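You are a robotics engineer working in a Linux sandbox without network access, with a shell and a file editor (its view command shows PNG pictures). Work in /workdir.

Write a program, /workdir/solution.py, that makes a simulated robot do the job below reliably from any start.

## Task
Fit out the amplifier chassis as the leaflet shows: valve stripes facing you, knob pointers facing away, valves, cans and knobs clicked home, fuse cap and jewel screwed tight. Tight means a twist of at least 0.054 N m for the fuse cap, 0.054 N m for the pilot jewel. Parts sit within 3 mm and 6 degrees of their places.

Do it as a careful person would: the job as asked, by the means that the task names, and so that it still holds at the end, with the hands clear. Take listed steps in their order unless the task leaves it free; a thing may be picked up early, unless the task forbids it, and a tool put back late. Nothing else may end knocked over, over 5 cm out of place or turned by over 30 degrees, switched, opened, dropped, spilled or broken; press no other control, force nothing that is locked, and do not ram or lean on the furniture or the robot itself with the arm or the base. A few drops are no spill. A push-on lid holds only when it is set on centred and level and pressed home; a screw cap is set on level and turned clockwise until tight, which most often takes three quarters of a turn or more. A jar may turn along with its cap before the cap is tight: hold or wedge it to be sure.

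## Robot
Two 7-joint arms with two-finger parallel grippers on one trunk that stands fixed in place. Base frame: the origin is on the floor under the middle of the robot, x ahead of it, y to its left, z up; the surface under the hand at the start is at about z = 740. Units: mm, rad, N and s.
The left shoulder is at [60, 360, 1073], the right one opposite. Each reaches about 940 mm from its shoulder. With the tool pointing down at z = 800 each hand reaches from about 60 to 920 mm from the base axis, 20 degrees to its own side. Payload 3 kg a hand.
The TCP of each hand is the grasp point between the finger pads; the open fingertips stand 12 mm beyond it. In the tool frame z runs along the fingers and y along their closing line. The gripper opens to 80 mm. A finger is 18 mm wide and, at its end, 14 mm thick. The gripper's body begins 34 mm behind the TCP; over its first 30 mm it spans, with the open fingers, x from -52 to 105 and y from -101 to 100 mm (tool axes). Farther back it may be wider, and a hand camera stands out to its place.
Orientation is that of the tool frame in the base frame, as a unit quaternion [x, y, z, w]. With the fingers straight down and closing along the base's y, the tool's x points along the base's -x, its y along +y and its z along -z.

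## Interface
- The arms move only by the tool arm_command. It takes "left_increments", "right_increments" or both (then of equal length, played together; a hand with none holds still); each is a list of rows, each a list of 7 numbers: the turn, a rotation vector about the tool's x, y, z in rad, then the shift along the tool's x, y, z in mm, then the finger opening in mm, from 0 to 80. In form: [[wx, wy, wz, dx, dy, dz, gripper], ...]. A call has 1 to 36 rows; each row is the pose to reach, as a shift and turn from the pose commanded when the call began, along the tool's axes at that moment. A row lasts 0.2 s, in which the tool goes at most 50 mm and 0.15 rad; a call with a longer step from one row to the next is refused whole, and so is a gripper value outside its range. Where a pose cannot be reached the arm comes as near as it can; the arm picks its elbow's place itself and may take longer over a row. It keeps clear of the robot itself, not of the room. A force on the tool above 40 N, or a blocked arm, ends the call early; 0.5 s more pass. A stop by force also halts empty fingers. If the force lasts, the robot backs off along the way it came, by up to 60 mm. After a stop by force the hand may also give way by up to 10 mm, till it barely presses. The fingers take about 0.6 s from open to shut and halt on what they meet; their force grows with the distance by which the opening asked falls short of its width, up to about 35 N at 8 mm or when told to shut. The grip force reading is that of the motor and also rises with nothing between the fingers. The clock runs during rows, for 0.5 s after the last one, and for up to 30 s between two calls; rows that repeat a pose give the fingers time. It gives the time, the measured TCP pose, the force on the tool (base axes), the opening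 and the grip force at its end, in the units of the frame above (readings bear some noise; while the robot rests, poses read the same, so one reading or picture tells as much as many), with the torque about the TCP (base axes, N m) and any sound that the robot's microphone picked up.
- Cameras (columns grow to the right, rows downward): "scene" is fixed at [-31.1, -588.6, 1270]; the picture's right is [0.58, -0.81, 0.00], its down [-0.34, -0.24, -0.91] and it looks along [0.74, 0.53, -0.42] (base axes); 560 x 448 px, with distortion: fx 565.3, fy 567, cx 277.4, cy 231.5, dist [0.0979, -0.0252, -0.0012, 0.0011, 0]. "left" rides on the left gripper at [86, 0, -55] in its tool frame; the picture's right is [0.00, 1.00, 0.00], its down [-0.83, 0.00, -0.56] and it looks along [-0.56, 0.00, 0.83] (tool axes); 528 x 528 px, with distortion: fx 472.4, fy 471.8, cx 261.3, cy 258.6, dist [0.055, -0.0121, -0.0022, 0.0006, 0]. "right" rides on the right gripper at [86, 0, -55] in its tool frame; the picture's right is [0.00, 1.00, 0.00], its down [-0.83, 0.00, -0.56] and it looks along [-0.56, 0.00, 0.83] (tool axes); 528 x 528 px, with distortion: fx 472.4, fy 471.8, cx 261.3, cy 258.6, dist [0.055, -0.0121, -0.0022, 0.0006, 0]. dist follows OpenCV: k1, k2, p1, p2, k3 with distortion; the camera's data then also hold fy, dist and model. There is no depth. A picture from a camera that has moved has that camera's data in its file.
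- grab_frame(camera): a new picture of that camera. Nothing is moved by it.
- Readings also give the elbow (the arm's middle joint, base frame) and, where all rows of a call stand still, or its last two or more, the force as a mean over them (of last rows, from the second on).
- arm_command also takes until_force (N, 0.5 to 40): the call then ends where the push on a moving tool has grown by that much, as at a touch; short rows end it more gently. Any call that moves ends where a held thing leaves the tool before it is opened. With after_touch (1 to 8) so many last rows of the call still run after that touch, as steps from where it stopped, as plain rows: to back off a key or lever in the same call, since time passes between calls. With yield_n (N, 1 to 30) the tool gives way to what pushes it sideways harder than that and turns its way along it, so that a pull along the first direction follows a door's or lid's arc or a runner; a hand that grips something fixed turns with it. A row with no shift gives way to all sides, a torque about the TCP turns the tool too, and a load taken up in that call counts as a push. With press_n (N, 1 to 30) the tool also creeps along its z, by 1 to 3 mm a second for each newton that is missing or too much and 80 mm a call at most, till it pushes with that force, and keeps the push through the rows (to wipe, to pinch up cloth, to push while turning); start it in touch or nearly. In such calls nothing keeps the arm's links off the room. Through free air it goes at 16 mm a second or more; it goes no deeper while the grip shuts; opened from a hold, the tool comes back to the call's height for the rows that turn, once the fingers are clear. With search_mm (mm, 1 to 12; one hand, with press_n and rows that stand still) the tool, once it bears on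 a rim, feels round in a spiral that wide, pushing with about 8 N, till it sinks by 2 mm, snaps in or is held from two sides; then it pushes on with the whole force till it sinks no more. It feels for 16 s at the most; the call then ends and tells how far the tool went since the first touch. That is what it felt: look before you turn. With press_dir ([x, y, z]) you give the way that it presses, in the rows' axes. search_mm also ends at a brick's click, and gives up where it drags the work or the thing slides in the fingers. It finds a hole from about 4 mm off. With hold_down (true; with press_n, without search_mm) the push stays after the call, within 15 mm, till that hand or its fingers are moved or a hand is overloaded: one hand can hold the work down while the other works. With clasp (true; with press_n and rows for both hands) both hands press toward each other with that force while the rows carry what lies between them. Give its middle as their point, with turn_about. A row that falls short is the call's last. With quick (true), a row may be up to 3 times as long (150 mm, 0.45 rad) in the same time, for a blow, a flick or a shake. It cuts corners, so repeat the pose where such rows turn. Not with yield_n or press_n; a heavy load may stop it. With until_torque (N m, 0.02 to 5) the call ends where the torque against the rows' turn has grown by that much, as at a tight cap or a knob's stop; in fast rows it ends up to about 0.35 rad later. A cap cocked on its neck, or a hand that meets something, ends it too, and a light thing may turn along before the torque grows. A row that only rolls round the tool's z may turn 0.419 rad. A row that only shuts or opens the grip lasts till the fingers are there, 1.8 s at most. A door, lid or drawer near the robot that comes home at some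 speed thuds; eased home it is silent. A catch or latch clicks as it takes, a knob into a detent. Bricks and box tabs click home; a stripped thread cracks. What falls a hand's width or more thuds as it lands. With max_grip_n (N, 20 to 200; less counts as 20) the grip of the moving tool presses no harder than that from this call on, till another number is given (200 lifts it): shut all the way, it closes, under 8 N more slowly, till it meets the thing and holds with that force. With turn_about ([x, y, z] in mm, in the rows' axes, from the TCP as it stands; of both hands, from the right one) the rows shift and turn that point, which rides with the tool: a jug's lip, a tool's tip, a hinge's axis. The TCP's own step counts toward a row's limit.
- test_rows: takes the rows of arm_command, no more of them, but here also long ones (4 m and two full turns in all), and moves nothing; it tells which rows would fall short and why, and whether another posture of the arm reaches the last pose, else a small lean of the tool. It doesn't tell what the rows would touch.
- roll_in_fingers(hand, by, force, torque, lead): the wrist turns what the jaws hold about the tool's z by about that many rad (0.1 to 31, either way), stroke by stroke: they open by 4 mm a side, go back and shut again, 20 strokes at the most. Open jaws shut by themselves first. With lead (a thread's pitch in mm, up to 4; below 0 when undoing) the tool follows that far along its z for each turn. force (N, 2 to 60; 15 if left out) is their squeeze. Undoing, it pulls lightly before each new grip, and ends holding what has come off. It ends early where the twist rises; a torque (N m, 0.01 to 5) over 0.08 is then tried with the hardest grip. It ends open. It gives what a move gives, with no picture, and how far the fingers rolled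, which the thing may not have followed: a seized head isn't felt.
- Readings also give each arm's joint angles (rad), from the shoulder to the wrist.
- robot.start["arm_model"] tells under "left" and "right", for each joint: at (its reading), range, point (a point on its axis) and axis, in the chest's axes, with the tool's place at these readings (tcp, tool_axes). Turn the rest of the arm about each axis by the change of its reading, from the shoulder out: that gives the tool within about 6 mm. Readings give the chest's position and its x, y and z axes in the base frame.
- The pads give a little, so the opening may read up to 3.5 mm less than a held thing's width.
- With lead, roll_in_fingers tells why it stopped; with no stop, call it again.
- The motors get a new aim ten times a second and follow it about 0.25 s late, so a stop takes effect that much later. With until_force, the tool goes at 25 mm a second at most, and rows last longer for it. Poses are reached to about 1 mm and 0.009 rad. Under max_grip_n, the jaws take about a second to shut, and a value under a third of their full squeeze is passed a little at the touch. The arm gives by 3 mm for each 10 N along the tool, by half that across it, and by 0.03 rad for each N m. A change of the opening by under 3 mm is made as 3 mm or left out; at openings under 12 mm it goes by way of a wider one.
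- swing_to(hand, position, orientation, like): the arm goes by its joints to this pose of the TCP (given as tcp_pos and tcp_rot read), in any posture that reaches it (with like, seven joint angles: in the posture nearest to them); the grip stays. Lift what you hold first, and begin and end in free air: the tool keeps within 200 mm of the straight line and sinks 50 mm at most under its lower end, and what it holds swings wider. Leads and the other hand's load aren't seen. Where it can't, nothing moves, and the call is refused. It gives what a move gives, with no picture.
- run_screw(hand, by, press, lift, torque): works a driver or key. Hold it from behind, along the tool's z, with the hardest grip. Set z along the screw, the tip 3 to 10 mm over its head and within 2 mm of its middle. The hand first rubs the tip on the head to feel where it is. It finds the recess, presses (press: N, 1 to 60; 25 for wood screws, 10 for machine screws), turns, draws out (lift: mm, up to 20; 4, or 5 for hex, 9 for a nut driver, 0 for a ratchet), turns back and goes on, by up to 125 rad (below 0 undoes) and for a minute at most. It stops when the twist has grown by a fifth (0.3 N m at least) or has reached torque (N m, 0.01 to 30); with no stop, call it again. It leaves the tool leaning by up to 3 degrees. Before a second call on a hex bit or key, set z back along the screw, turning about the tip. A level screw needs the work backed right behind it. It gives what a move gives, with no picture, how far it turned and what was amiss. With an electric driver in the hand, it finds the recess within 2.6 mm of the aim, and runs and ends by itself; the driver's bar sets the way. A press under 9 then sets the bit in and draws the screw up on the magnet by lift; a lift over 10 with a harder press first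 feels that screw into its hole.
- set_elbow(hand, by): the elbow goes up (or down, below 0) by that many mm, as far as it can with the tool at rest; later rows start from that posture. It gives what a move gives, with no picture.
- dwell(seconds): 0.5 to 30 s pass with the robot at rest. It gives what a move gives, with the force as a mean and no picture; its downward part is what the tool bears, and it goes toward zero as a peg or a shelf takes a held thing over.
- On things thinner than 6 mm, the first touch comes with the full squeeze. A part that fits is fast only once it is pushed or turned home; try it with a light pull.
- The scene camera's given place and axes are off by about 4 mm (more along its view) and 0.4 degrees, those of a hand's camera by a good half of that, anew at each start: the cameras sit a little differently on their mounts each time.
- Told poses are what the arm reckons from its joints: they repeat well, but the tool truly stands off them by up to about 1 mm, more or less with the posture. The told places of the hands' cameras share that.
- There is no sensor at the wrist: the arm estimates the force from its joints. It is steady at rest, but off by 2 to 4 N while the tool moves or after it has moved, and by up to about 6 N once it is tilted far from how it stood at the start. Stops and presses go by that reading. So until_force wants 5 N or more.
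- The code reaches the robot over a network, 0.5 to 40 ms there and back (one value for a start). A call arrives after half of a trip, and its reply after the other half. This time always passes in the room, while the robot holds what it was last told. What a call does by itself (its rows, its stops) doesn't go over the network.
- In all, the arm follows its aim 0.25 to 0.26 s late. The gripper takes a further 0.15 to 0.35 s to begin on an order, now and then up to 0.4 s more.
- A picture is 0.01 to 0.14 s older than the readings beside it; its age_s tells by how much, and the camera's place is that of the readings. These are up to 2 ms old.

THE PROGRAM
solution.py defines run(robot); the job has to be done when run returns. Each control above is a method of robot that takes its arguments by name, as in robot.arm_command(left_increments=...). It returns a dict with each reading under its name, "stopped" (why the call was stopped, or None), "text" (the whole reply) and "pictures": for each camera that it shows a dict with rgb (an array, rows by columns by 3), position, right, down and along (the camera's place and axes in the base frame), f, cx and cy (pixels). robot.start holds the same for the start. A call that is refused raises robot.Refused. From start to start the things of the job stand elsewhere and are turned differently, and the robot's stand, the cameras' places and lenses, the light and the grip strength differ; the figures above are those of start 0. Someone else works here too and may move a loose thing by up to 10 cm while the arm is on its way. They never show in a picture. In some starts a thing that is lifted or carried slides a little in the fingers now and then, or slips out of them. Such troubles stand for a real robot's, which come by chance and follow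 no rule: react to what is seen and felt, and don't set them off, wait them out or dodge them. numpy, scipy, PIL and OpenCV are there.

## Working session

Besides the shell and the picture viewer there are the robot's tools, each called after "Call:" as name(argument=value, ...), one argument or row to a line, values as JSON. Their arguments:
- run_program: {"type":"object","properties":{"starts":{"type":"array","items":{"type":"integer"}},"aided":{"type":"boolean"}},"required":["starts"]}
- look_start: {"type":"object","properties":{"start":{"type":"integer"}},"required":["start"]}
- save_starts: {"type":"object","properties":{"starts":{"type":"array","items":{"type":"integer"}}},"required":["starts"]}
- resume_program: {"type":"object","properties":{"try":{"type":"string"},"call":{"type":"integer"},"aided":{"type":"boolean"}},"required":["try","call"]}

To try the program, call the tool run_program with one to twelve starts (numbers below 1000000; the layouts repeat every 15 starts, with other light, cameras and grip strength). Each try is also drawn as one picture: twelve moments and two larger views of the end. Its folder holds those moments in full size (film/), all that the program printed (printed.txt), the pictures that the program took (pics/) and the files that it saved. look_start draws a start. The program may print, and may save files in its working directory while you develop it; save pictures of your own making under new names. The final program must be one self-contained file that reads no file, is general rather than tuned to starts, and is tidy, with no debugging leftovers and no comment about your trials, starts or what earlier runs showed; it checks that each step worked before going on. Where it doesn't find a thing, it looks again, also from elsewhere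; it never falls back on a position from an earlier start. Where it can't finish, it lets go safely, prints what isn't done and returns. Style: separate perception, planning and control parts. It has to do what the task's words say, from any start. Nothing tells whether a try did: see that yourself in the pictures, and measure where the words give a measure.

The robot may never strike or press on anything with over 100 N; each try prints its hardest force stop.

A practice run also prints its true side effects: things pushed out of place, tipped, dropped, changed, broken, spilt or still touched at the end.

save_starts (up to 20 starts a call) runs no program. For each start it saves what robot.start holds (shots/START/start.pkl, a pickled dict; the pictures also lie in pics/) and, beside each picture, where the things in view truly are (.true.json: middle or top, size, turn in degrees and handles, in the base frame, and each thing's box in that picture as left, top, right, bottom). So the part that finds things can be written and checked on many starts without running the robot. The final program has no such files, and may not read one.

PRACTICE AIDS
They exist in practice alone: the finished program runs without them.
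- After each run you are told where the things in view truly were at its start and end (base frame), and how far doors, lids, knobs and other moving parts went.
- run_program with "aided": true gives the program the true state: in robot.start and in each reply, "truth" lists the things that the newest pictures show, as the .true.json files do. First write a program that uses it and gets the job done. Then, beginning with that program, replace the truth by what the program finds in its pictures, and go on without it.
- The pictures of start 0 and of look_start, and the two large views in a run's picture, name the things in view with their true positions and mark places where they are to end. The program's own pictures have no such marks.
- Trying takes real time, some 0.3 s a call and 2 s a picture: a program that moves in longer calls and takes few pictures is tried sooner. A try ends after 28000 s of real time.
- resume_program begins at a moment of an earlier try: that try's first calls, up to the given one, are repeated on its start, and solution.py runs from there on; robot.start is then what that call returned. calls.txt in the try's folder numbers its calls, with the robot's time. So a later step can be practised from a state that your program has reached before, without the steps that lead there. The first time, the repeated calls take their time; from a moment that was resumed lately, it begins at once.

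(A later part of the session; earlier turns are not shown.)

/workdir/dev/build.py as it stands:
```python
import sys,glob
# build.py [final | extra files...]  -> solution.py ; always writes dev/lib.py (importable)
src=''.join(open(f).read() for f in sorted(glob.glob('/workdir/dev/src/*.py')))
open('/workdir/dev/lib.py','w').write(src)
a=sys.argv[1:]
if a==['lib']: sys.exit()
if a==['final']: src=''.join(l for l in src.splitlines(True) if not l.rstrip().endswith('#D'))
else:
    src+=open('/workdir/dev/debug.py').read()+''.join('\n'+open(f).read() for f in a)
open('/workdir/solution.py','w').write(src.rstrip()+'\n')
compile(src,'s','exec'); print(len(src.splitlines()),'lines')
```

```bash
cd /workdir/dev; cat src/55_bench.py src/38_scene.py src/32_fit.py
```

```text
# =============================================================================
# Control: moving about the bench and looking at it
# =============================================================================

class Bench:
    """Both arms, and what they know of the things in front of them."""

    PARKS = {"left": shift(380, 560, 1170) @ turn(Y, 180), "right": shift(380, -500, 1170) @ turn(Y, 180)}
    UNEXPLORED = [Solid.box((200, -2000, 0), (2000, 2000, 900)), Solid.box((640, -2000, 0), (2000, 2000, 1030))]
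    OVERVIEWS = [(610, 60), (520, -80), (520, 200), (700, 200), (700, -80)]
    SURVEY = {"right": [(-150, -90), (-110, -310), (0, -340), (110, -310)],
              "left": [(-150, 110), (-110, 350), (10, 380), (120, 320)]}

    def __init__(self, robot):
        self.arms = [Arm(robot, side) for side in ("right", "left")]
        self.scene = None

    def other(self, arm):
        return self.arms[arm is self.arms[0]]

    def obstacles(self, arm, *without):
        return (self.scene.obstacles(*without) if self.scene else self.UNEXPLORED) + arm_solids(self.other(arm))

    def travel(self, arm, goals, costs=0.0, detour=True):
        """Takes a hand to the best of some poses to which there is a way, if need be by way of its parking place."""
        obstacles, goals = self.obstacles(arm), np.reshape(goals, (-1, 4, 4))
        for _ in range(3 if len(goals) else 0):
            arm.raise_elbow()
            joints, effort = postures(arm, goals, obstacles)
            order = np.argsort(effort + costs)[:min(np.isfinite(effort).sum(), 6)]
            way = next(filter(None, (plan_travel(arm, goals[i], joints[i], obstacles) for i in order)), None)
            if way:
                path, room = way
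                room = ndimage.minimum_filter1d(room, 3)[1:]
                if arm.part:    # a load is set off gently
                    room = np.minimum(room, 9 + 0.12 * gap(path[0], path[1:])[0] + 0.3 * gap(path[0], path[1:])[1])
                if arm.follow(path, np.clip(1.3 * room, 7, 40), np.clip(0.4 * room, 3, 7)):
                    return arm.raise_elbow()
                print('travel short', arm.side, np.round(gap(path[-1], arm.pose)), np.round(arm.joints, 2).tolist())  #D
                if arm.reading["stopped"]:
                    raise Trouble(f"the {arm.side} arm was stopped on its way")
            if len(order) and detour and not self.parked(arm):
                print('detour', arm.side)  #D
                self.park(arm)
            elif not way:
                break
        if len(goals) == 1:
            arm.failed.append(goals[0])
        raise Trouble(f"the {arm.side} arm has no way to go")

    def parked(self, arm):
        return gap(arm.pose, arm.base @ self.PARKS[arm.side])[0] < 70

    def park(self, arm):
        """Takes a hand out of the way.  One that keeps finding no path is raised and swung there by its joints."""
        if self.parked(arm):
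            return
        yaws, rises = grid((0, -45, 45, -90, 90), (0, 60))
        places = shift(z=rises) @ arm.base @ self.PARKS[arm.side] @ turn(Z, yaws)
        arm.stalls += 1
        if arm.stalls % 3:
            self.travel(arm, places, abs(yaws) / 60 + rises / 60, detour=False)
        else:
            print('SWING', arm.side)  #D
            arm.feel(shift(z=150) @ arm.pose, 8)
            arm.swing_to(places[0])
        arm.stalls = 0

    def view(self, arm):
        hands = [solid.at(arm.pose) for solid in fingers(arm.opening)]
        other = self.other(arm)
        hands += hand_solids(other.pose, other.opening) + link_solids(other.chain, other.joints)
        return View(arm.picture(), arm.pose, arm.mount, hands, CHASSIS if self.scene else (), arm.mat_tone)

    def look(self, arm, target, distance, tilt=0.0, azimuth=180.0, roll=None, without=()):
        """A view of a target from about the wished side, in a list that is empty if the arm cannot get there."""
        goals, costs = plan_looks(arm, np.array(target, float), distance, tilt, azimuth, roll, self.obstacles(arm, *without))
        try:
            self.travel(arm, goals, costs)
        except Trouble:
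            return []
        return [self.view(arm)]

    def find_chassis(self):
        """Makes the chassis the origin of all poses."""
        for arm, around in itertools.product(self.arms, self.OVERVIEWS):
            self.park(self.other(arm))
            for view in self.look(arm, (*around, TABLE_HEIGHT - TABLE_LEVEL), 450, 20, roll=0):
                chassis = find_chassis(view, around)
                if chassis is not None:
                    for each in self.arms:
                        each.reckon_from(chassis)
                    self.scene = Scene()
                    return
        raise Trouble("the chassis is nowhere to be seen")

    def calibrate(self, arm):
        """Measures where the arm's camera sits on its hand, and where the chassis stands for this arm."""
        own = 1 if arm.side == "left" else -1
        angles = [(34, 180, 0), (34, 230, 50), (34, 130, -50), (8, 180, 0), (25, 180 - own * 90, -own * 90),
                  (12, 180 - own * 20, 180), (48, 180 - own * 20, -own * 20)]
        views = []
        for distance in (270, 320):
            for angle in angles:
                views += self.look(arm, (30, 20, SOCKET_TOP + 1), distance, *angle)
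            found = calibrate(views, np.eye(4))
            if found:
                arm.mount = found[0]
                return arm.reckon_from(found[1])
        raise Trouble(f"the {arm.side} camera could not be calibrated")

    def survey_views(self, arm, tilt=0.0):
        self.park(self.other(arm))
        views = [view for spot in self.SURVEY[arm.side] for view in self.look(arm, (*spot, MAT_LEVEL + 1), 370, tilt)]
        if views and arm.mat_tone is None:
            arm.mat_tone = measure_mat_tone(views)
        for view in views:
            view.mat_tone = arm.mat_tone
        return views

    def explore(self):
        """Finds the chassis, calibrates both arms on it, and finds the parts."""
        self.find_chassis()
        views = []
        for arm in self.arms:
            self.park(self.other(arm))
            self.calibrate(arm)
            views += self.survey_views(arm)
        self.scene.update(views, survey=True)

    def survey(self, tilt):
        self.scene.update([view for arm in self.arms for view in self.survey_views(arm, tilt)], survey=True)

    def inspect(self, arm, part):
        """Looks closely at a part from two sides, and returns it as it is then found."""
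        along = 90.0 if stands(part.pose) else heading(frame_along(Z, axis(part.pose), part.middle))
        side = along + (90 if part.kind.family in ("valve", "fuse") or stands(part.pose) else 0)
        distance = 140 + 0.4 * part.kind.length
        for arm, other in ((arm, self.other(arm)), (self.other(arm), arm)):
            self.park(other)
            views = [view for azimuth in (side, side + 180) for view in self.look(arm, part.middle + 6 * Z, distance, 35, azimuth, without=[part])]
            if views:
                break
        else:
            raise Trouble(f"the {part.kind.name} cannot be looked at")
        distance, found = nearest(part, self.scene.update(views))
        if not found:
            distance, found = nearest(part, self.look_around(arm, part))
        if distance > 25:
            raise Trouble(f"the {part.kind.name} is not where it was")
        if not found.read_mark(views) and part.kind in (KNOB, CAP) and is_reversed(part.kind, found.pose, views):
            found.pose = upended(part.kind, found.pose)
            found.read_mark(views)
        return found

    def look_around(self, arm, part):
        """The parts that are found round the place where one was."""
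        views = [view for azimuth in (130, 230) for view in self.look(arm, part.middle + 6 * Z, 320, 15, azimuth)]
        return self.scene.update(views)


# =============================================================================
# Perception: what is known of the bench
# =============================================================================

@dataclass(eq=False)
class Part:
    """A part at a pose or, while it is held, at a grip (its pose in the tool frame)."""
    kind: Kind
    pose: np.ndarray
    grip: np.ndarray = None
    marked: bool = False        # whether its mark has been seen; if not, +x is where it most likely is
    unseen: np.ndarray = field(default_factory=lambda: np.ones(len(AZIMUTHS), bool))

    def solids(self, pose=None):
        return [solid.at(self.pose if pose is None else pose) for solid in self.kind.body]

    @property
    def middle(self):
        return apply(self.pose, self.kind.middle)

    def roll(self, degrees):
        self.pose = self.pose @ turn(Z, degrees)
        self.grip = None if self.grip is None else self.grip @ turn(Z, degrees)
        self.unseen = np.roll(self.unseen, -int(round(degrees)))

    def read_mark(self, views):
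        """Turns the part's frame to its mark if the views show it, and tells whether they do."""
        if self.kind not in MARKED:
            return False
        found = [(find_pointer if self.kind is KNOB else find_stripe)(self.pose, view) for view in views]
        azimuth, squarely, _ = max(found, key=lambda f: f[1])
        examined = np.any([f[2] for f in found], 0)
        if azimuth is not None:
            self.marked, self.unseen = True, abs(wrap(AZIMUTHS - azimuth)) < 20
            self.roll(azimuth)
            return True
        self.unseen &= ~examined
        if not self.unseen.any():
            self.marked, self.unseen = False, ~examined
        if not self.marked and self.unseen.any() and not self.unseen.all():
            depth = ndimage.distance_transform_edt(np.tile(self.unseen, 3))[len(AZIMUTHS):-len(AZIMUTHS)]
            self.roll(AZIMUTHS[depth.argmax()])
        return False


def nearest(part, others):
    """How far off the nearest like part among some others is, and that one."""
    alike = [(length(other.middle - part.middle), other) for other in others if other.kind is part.kind]
    return min(alike, key=lambda pair: pair[0], default=(np.inf, None))


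class Scene:
    """The loose parts, the fitted ones and the clutter."""

    STRAYING = 130.0    # one part too many is a known one that has been moved, if it is this near to it; else it is imagined
    BEYOND = [Solid.box((362, -1500, -110), (600, 1500, 400))] + [
        Solid.box((TABLE_EDGE, side * 600, -110), (600, side * 1500, 20)) for side in (-1, 1)]

    def __init__(self):
        self.loose, self.fitted, self.clutter = [], {}, Clutter()

    def installed(self):
        return [solid for part in self.fitted.values() for solid in part.solids()]

    def obstacles(self, *without):
        loose = [solid for part in self.loose if part not in without for solid in part.solids()]
        return FIXTURES + self.BEYOND + self.clutter.footprints + self.installed() + loose

    def around(self, seat):
        """The obstacles to a hand at a seat: all but what the part goes on to."""
        return [solid for solid in self.obstacles() if length(solid.bounds.mean(0)[:2] - origin(seat.pose)[:2]) > 1]

    def outstanding(self, kind):
        return sum(seat.kind is kind and seat not in self.fitted for seat in SEATS)

    def missing(self):
        """How many parts are neither fitted nor known to lie somewhere."""
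        return len(SEATS) - len(self.fitted) - len(self.loose)

    def update(self, views, survey=False):
        """Takes in what the views show: finds anew the parts that they cover and keeps the rest."""
        def covered(part):
            spine = apply(part.pose, np.linspace(0.1, 0.9, 5)[:, None] * Z * part.kind.length) + Z * part.kind.width / 3
            return survey or any(view.shows(spine).mean() > 0.9 for view in views)

        if not views:
            return []
        expected = [part for part in self.loose if covered(part)]
        kept = [part for part in self.loose if part not in expected]
        colours = [Colours(view) for view in views]
        for colour in colours:
            colour.explain([solid for part in kept for solid in part.solids()] + self.installed())
        counts = {kind: self.outstanding(kind) for kind in KINDS}
        sightings = find_parts(colours, counts, expected, survey)
        fresh = [Part(sighting.kind, sighting.pose) for sighting in sightings]
        fresh = [part for part in fresh if covered(part) and all(overlap(part, other) < 11 for other in kept)]
        for part in sorted(fresh, key=lambda part: -nearest(part, expected)[0]):
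            if sum(other.kind is part.kind for other in fresh + kept) > counts[part.kind]:
                distance, former = nearest(part, kept)
                if distance < self.STRAYING:
                    kept.remove(former)
                else:
                    fresh.remove(part)
        self.loose = kept + fresh
        self.clutter.update(colours, self.loose)
        return fresh


# =============================================================================
# Perception: fitting the shape of a part to pictures
# =============================================================================

def contour(kind, eye):
    """Edges of a part as seen from a point in its frame: points, tangents, weights and styles."""
    bearing, distance = np.degrees(np.arctan2(eye[1], eye[0])), np.hypot(eye[0], eye[1]) + 1e-6
    pieces = []
    for r0, s0, r1, s1, weight in kind.sides:
        count = max(int(np.hypot(r1 - r0, s1 - s0) / 2.2), 2)
        along = (np.arange(count) + 0.7) / (count + 0.4)
        radii, heights = r0 + along * (r1 - r0), s0 + along * (s1 - s0)
        cosine = (radii + (r0 - r1) / (s1 - s0) * (heights - eye[2])) / distance
        for side in (-1, 1):
            outward = circle(1, bearing + side * np.degrees(np.arccos(np.clip(cosine, -1, 1))))
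            pieces.append((outward * radii[:, None] + Z * heights[:, None], unit(outward * (r1 - r0) + Z * (s1 - s0)),
                           weight * (abs(cosine) < 1), np.full(count, STEP)))
    for radius, height, weight, style in kind.rims:
        angles = np.linspace(-180, 180, max(int(radius * 2.6), 16), endpoint=False)
        near = abs(angles) < 80 if style else np.ones(len(angles))
        pieces.append((circle(radius, bearing + angles) + Z * height, circle(1, bearing + angles + 90),
                       weight * near, np.full(len(angles), style)))
    points, tangents, weights, styles = (np.concatenate(column) for column in zip(*pieces))
    weights = weights * length(np.cross(tangents, unit(points - eye)))
    keep = weights > 0.1
    for solid in kind.opaque:
        keep &= ~solid.blocks(eye, points)
    return points[keep], tangents[keep], weights[keep], styles[keep]


class EdgeMatch:
    """For each edge point of a part, the contrast in one view along a line across it."""

    def __init__(self, kind, pose, view, span, grain, others):
        points, tangents, weights, styles = contour(kind, apply(inverse(pose), view.eye))
        shown = view.shows(apply(pose, points), others)
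        self.view, self.points, self.expected = view, points[shown], weights[shown]
        self.scale = view.focal[0] / length(apply(pose, kind.middle) - view.eye)
        world = apply(pose, self.points)
        self.pixels = view.project(world)
        along = unit(view.project(world + tangents[shown] @ pose[:3, :3].T * 0.3) - self.pixels)
        self.normals = along[:, ::-1] * [1, -1]
        width, reach = float(np.clip(grain * self.scale, 0.7, 3.0)), max(span * self.scale, 1.6)
        self.offsets = np.linspace(-reach, reach, 2 * int(np.clip(2 * reach / width, 6, 24)) + 1)
        self.contrast = self.measure(along, styles[shown], width)
        self.strength = self.contrast / (self.contrast + 0.12)
        self.found, self.weights = self.nearest_edges()

    def measure(self, along, styles, width):
        image = self.view.smooth(width * 0.8)
        centres = self.pixels[:, None] + self.offsets[:, None] * self.normals[:, None]

        def colours(across):
            spots = centres + across * self.normals[:, None]
            return (lookup(image, spots + along[:, None] * 0.6 * self.scale)
                    + lookup(image, spots - along[:, None] * 0.6 * self.scale)) / 2

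        before, after = colours(-width), colours(width)
        level = (before + after).mean(-1) / 2 + 25
        hues = [np.diff(np.log(side + 12), axis=-1) * [1.7, 1.0] for side in (before, after)]
        contrast = np.hypot((after - before).mean(-1) / level, length(hues[1] - hues[0]))
        if styles.any():
            flank = max(1.6, 1.1 * self.scale)
            middle, sign = colours(0).mean(-1), styles[:, None]
            rise = [sign * (middle - colours(side * flank).mean(-1)) for side in (-1, 1)]
            line = np.maximum(0.7 * np.minimum(*rise) + 0.3 * np.maximum(*rise), 0) * 1.6 / level
            contrast = np.where(sign != 0, line, contrast)
        return contrast

    def nearest_edges(self):
        """For each point the offset (pixels) of the likeliest edge, and how much it counts."""
        contrast, offsets = self.contrast, self.offsets
        peak = (contrast[:, 1:-1] >= contrast[:, :-2]) & (contrast[:, 1:-1] > contrast[:, 2:])
        merit = peak * self.strength[:, 1:-1] * np.exp(-1.2 * (offsets[1:-1] / offsets[-1]) ** 2)
        rows, best = np.arange(len(merit)), merit.argmax(1) + 1
        a, b, c = (contrast[rows, best + i] for i in (-1, 0, 1))
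        fine = np.clip((a - c) / (2 * np.minimum(a - 2 * b + c, -1e-9)), -1, 1)
        weights = self.expected * self.strength[rows, best] * (merit.max(1, initial=0) > 0)
        return offsets[best] + fine * (offsets[1] - offsets[0]), weights

    def moved(self, poses):
        """How far (pixels) the edge points lie along their lines, for a pose or a stack."""
        return np.sum((self.view.project(apply(poses, self.points)) - self.pixels) * self.normals, -1)

    def misfit(self, poses):
        """Distances (mm) of the edge points from their edges."""
        return (self.moved(poses) - self.found) / self.scale

    def votes(self, shifts):
        """How much edge the points meet when they move along their lines by rows of pixels."""
        ridges = self.strength - 0.6 * ndimage.uniform_filter1d(self.strength, 9, axis=1)
        columns = np.clip(np.round((shifts - self.offsets[0]) / (self.offsets[1] - self.offsets[0])), 0, len(self.offsets) - 1)
        return ridges[np.arange(len(ridges)), columns.astype(int)] @ self.expected


def match_edges(kind, pose, views, span, grain, others):
    matches = [EdgeMatch(kind, pose, view, span, grain, others) for view in views]
    return [match for match in matches if len(match.points) > 5]


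def search_edges(kind, pose, views, about, ranges, others=()):
    """The pose, among those on a grid of shifts and turns in a frame, that meets the most edges."""
    steps = np.stack(grid(*ranges), -1)
    used = np.flatnonzero(np.ptp(steps, axis=0) > 0)
    probes = about @ nudge(np.eye(6)[used] * 0.1) @ inverse(about) @ pose
    matches = match_edges(kind, pose, views, 1.4 * abs(steps[:, :3]).max(), 0.9, others)
    if not matches:
        return pose
    votes = sum(match.votes(steps[:, used] @ match.moved(probes) / 0.1) for match in matches)
    votes = votes * (1 - 0.04 * np.sum((steps[:, used] / abs(steps[:, used]).max(0)) ** 2, 1))
    return about @ nudge(steps[votes.argmax()]) @ inverse(about) @ pose


def near_to(pose, kind, spread, tilt):
    """A prior: the part's middle lies within spread (mm, for x, y, z) and its axis within tilt of a pose."""
    def misfit(poses):
        moved = (apply(poses, kind.middle) - apply(pose, kind.middle)) / spread
        return np.concatenate([moved, (axis(poses) - axis(pose)) / np.radians(tilt)], -1)
    return misfit


def fit_edges(kind, pose, views, prior, spans=(2.5, 1.4, 0.8), others=()):
    """The pose that lays a part's edges on those of the views, and how well they agree (0 to 1)."""
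    centre = shift(*kind.middle)
    probes = centre @ nudge(np.r_[np.zeros((1, 6)), np.eye(6)[:5] * 0.05]) @ inverse(centre)
    for span in spans:
        matches = match_edges(kind, pose, views, span, span / 5, others)
        if not matches:
            return pose, 0.0
        tolerance = np.concatenate([np.full(len(m.points), max(span / 3.5, 0.5 / m.scale)) for m in matches])
        weights = np.concatenate([m.weights for m in matches])
        for _ in range(4):
            errors = np.concatenate([m.misfit(pose @ probes) for m in matches], 1) / tolerance
            trust = weights / (1 + errors[0] ** 2) ** 2
            errors = np.c_[errors * np.sqrt(trust / 3), prior(pose @ probes)]
            slopes = (errors[1:] - errors[0]).T / 0.05
            step = np.linalg.solve(slopes.T @ slopes + 1e-3 * np.eye(5), -slopes.T @ errors[0])
            pose = pose @ centre @ nudge([*step, 0]) @ inverse(centre)
    agreement = sum(m.weights @ np.exp(-(m.misfit(pose) / max(0.6, 0.9 / m.scale)) ** 2) for m in matches)
    return pose, agreement / sum(m.expected.sum() for m in matches)


def held_at(grip):
    """The point of a part's axis that lies between the pads, in the part's frame."""
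    return apply(inverse(grip), Z * PAD_MIDDLE) * Z


def squared(grip):
    """The nearest grip in which the part lies square to the pads and midway between them."""
    station = held_at(grip)
    return frame_along(axis(grip) * [1, 0, 1], grip[:3, 0], apply(grip, station) * [1, 0, 1]) @ shift(*-station)


def between_pads(kind, tool, grip):
    """A prior: the part lies near a grip and between the pads, square to them unless the grip is clearly skewed."""
    loose, station, skewed = near_to(tool @ grip, kind, 4.0, 8.0), held_at(grip), abs(axis(grip)[1]) > 0.04
    skew, aside, askew = (axis(grip)[1], 1.5, 3.8) if skewed else (0.0, 0.3, 0.8)

    def misfit(poses):
        local = inverse(tool) @ poses
        return np.c_[loose(poses), apply(local, station)[:, 1] / aside, (axis(local)[:, 1] - skew) / np.radians(askew)]
    return misfit


def fit_near_grip(kind, tool, grip, views):
    """The grip in which views show a held part, within some mm of a guess, and the agreement.

    A single view tells the distance of a short piece poorly: that is kept as guessed, unless the part has clearly moved."""
    shifts, swings = np.linspace(-6, 6, 13), np.linspace(-9, 9, 11)
    pose = search_edges(kind, tool @ grip, views, tool @ shift(z=PAD_MIDDLE), (shifts, [0], shifts, [0], swings, [0]))
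    held = between_pads(kind, tool, inverse(tool) @ pose)
    pose, agreement = fit_edges(kind, pose, views, held, (2.0, 1.2, 0.7))
    view, *further = views
    edges = contour(kind, apply(inverse(pose), view.eye))[0]
    edges = edges[view.shows(apply(pose, edges))]
    if further or len(edges) < 6:
        return inverse(tool) @ pose, agreement * bool(further)
    sight, station = unit(apply(pose, edges.mean(0)) - view.eye), held_at(grip)
    moved = apply(pose, station) - apply(tool @ grip, station)
    seen_within, expected_within = 0.5 if np.ptp(edges[:, 2]) > 50 else 2.0, 0.8 + length(np.cross(moved, sight))
    pose = shift(*-sight * (moved @ sight) / (1 + (expected_within / seen_within) ** 2)) @ pose
    depth = apply(pose, station) @ sight

    def prior(poses):
        return np.c_[held(poses), (apply(poses, station) @ sight - depth) / 0.1]

    return inverse(tool) @ fit_edges(kind, pose, views, prior, (1.0, 0.6))[0], agreement


def swivelled(grip, swings, skews):
    """A grip turned about the pads' middle: in their plane by the swings, and out of it by the skews."""
    about = shift(z=PAD_MIDDLE)
    return about @ turn(Y, swings) @ turn(unit(np.cross(Y, axis(grip))), skews) @ inverse(about) @ grip


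def fit_in_hand(kind, tool, grip, views):
    """The grip in which views show a held part, and the agreement.

    If the expected grip agrees poorly, those into which the part may have slid are tried: more of them with two views.
    With one view, a long part that agrees only fairly is also tried a little nearer, farther and askew."""
    found, agreement = fit_near_grip(kind, tool, grip, views)
    poor, widest, skews = (0.45, 45, (-14, -7, 0, 7, 14)) if len(views) > 1 else (0.26, 30, [0])
    if agreement < poor:
        swing, slide, skew = grid(np.arange(-widest, widest + 1, 15), (-14, 0, 14), skews)
        guesses = swivelled(squared(grip), swing, skew) @ shift(z=slide)
        slid, better = max((fit_near_grip(kind, tool, guess, views) for guess in guesses), key=lambda fit: fit[1])
        if better > agreement + 0.1 / len(views) ** 1.5:
            found, agreement = slid, better
    if agreement < 0.55 and len(views) == 1 and kind.length > 60:
        depth, swing, skew = grid((-3.5, 0, 3.5), (-3, 0, 3), (-2.4, 0, 2.4))
        sight = unit(apply(found, kind.middle) - apply(inverse(tool), views[0].eye))
        guesses = shift(*np.outer(sight, depth)) @ swivelled(found, swing, skew)
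        pose, better = max((fit_edges(kind, tool @ guess, views, between_pads(kind, tool, guess), (2.0, 1.2, 0.7))
                            for guess in guesses), key=lambda fit: fit[1])
        if better > agreement + 0.05:
            found, agreement = inverse(tool) @ pose, better
    return found, agreement


def track(kind, pose, view, others=()):
    """The pose of a part in a new view, a few mm at most from the expected one, and the agreement."""
    shifts = np.linspace(-3, 3, 13)
    about = frame(view.pose[:3, :3], apply(pose, kind.middle))
    pose = search_edges(kind, pose, [view], about, (shifts, shifts, [0], [0], [0], [0]), others)
    return fit_edges(kind, pose, [view], near_to(pose, kind, 1.0, 1.5), (1.6, 1.0, 0.6), others)
```

```bash
cd /workdir/dev; cat lg.sh; cat rv.py; bash lg.sh 019_start133 260 345 | cut -c1-220
```

```text
# log lines of a run between two call numbers: bash lg.sh 012_start103 100 120 [all]
awk -v lo=$2 -v hi=$3 '{n=substr($1,2)+0} n>=lo && n<=hi' /workdir/runs/$1/log.txt | { if [ -z "$4" ]; then grep -v "   mine"; else cat; fi; } | uniq -f2 | sed 's/np.float64//g' | cut -c1-170 | head -${5:-60}
from ds import *
import json,functools
class Shot:
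    def __init__(s,d,meta,pic,truth): s.__dict__.update(meta); s.dir=d; s.pic=pic; s.truth=truth or []
    def view(s):
        p=dict(s.pic); p['rgb']=cv2.imread(s.file)[:,:,::-1].copy()
        hands=[f.at(s.tool) for f in fingers(s.opening)]+hand_solids(*s.other)
        return View(p,s.tool,s.mount,hands,CHASSIS,s.mat_tone)
    def true(s,name,near):
        T=[t for t in s.truth if t['name']==name]
        if not T: return None
        t=dict(min(T,key=lambda t:length(apply(s.base,np.array(t['centre'],float))-near))); t['c']=apply(s.base,np.array(t['centre'],float))
        C=[c for c in s.truth if c['name']=='amplifier chassis']
        if C: t['cc']=apply(turn(Z,heading(s.base)),np.array(t['centre'])-C[0]['centre'])+[-2,0,6]
        return t
@functools.cache
def run_shots(d):
    d=d if d.startswith('/') else '/workdir/runs/'+d; out={}; last=None
    files=[f for f in sorted(glob.glob(d+'/pics/*.png'),key=lambda f:int(os.path.basename(f).split('_')[0])) if not os.path.basename(f).startswith('000_')]
    for name,kw,r in records(d):
        if name=='grab_frame': last=r
        if name=='view': out[r['n']]=Shot(d,r,last['pictures'][r['side']],last.get('truth')); out[r['n']].file=files[len(out)-1]; assert r['side'] in out[r['n']].file
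    return out
def draw(v,kind,pose,size=528,col=(0,255,0),mark=True):
    im=(255*(np.clip(v.rgb,0,255)/255)**0.75).astype(np.uint8).copy()
    if pose is not None:
        P=apply(pose,contour(kind,apply(inverse(pose),v.eye))[0])
        for u in v.project(P)[v.shows(P)]: cv2.circle(im,(int(u[0]+.5),int(u[1]+.5)),1,col,-1)
        if mark:
            u=v.project(apply(pose,np.array([17,0,12.]) if kind.family=='valve' else np.array([13,0,18.]))); cv2.circle(im,(int(u[0]),int(u[1])),4,(255,0,255),1)
    return cv2.resize(im,(size,size),interpolation=cv2.INTER_AREA)
def label(im,t): cv2.putText(im,str(t),(4,14),0,0.45,(255,255,0),1); return im
if __name__=='__main__':
    import sys
    size=int(sys.argv[1]); cols=int(sys.argv[2]); ims=[]
    for a in sys.argv[3:]:
        if 'start' in a: S=run_shots(a); continue
        s=S[int(a)]; v=s.view(); k=p=None
        if s.held: k=KN[s.held[0][1]]; p=s.held[0][3]@s.held[0][2]
        ims.append(label(draw(v,k,p,size),f'{a} {s.side}'))
    save('/workdir/tmp/m.png',tile(ims,cols))
[264 467] touch at 6.2 nudge (0, 0) [ 2.6 -1.2 -1.2]
[265 469]    >> arm_command ['heard: snap']
[265 469]    pressing [-3.2  4.7 24.8] [0.51, 0.42, 0.07]
[266 471] pressed 0 to 0.0 ['heard: snap'] [ 1.1  0.6 10.4]
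[269 474] SEATED power valve at (62, -84) agree 0.58 off [-0.5 -0.1  0.3] tilt 0.2 yaw 0.2
[269 474] ===== rectifier valve at (-10, -56)
[273 487] PICK ('left', 's45 p-90 r0', (46.8), 'cost 3.5 effort 1.2')
[276 500] track agree 0.60 colour 0.38 moved [-0.4  0.7  0.3]
[280 504] descent short 0.5
[281 506] take left rectifier valve opening 31.3
[283 508] grip left 1 agree 0.43 moved [ 1.7  0.  -2.1] 29.4 deg s42 p-61 r0
[283 508] visits ['s24 p180 r90', 's24 p180 r-90', 's24 p135 r90']
[288 520] grip left 2 agree 0.29 moved [ 4.4  0.  -1.4] 1.6 deg s38 p-59 r0
[288 520] rectifier valve at (-10, -56): the rectifier valve cannot be made out in the left hand
[288 520] visits ['s24 p135 r-90', 's24 p135 r45', 's24 p180 r45']
[294 540] grip left 2 agree 0.37 moved [-7.5  0.1  9.8] 13.6 deg s50 p-45 r-24
[294 540] rectifier valve at (-10, -56): the rectifier valve cannot be made out in the left hand
[294 540] visits ['s24 p135 r45', 's24 p135 r90', 's24 p135 r-135']
[300 559] grip left 2 agree 0.34 moved [ 4.4 -0.3  5.2] 45.5 deg s57 p0 r-24
[300 559] visits ['s24 p90 r0', 's24 p90 r-180', 's24 p135 r45']
[304 578] elbow right rise 34 off [-0.48, 0.05, 0.42, 0.02, -0.18, 0.24, -0.07] moved [0.36, 0.16]
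[306 578] grip left 2 agree 0.34 moved [-1.9  0.1  2.8] 0.7 deg s59 p1 r3
[311 591] take right rectifier valve opening 31.6
[316 598] grip right 1 agree 0.31 moved [ 2.7 -0.  -4.1] 2.5 deg s26 p93 r0
[316 598] visits ['s71 p0 r0', 's71 p0 r-12', 's71 p0 r12']
[320 606] grip right 2 agree 0.34 moved [17.2  0.2 -1.6] 32.0 deg s47 p125 r-179
[320 606] rectifier valve at (-10, -56): the rectifier valve cannot be made out in the right hand
[320 606] visits ['s71 p0 r0', 's71 p0 r38', 's71 p0 r12']
[327 634] grip right 2 agree 0.41 moved [ 4.4 -0.1  2.1] 16.6 deg s49 p108 r-179
[327 634] visits ['s71 p0 r25', 's71 p0 r0', 's71 p0 r-12']
[331 644] grip right 2 agree 0.36 moved [2.1 0.1 1. ] 3.5 deg s50 p112 r87
[331 644] rectifier valve at (-10, -56): the rectifier valve cannot be made out in the right hand
[331 644] visits ['s71 p0 r25', 's71 p0 r0', 's71 p0 r-12']
[337 662] grip right 2 agree 0.36 moved [-0.5 -0.2  0.7] 0.6 deg s50 p112 r87
[342 673] take left rectifier valve opening 31.1
```

```bash
cd /workdir/dev; export OMP_NUM_THREADS=1; python3 build.py lib; rm -f ../tmp/m.png; python3 rv.py 420 3 019_start133 276 283 287 288 293 294 299 300 306
```

```text
(no output)
```

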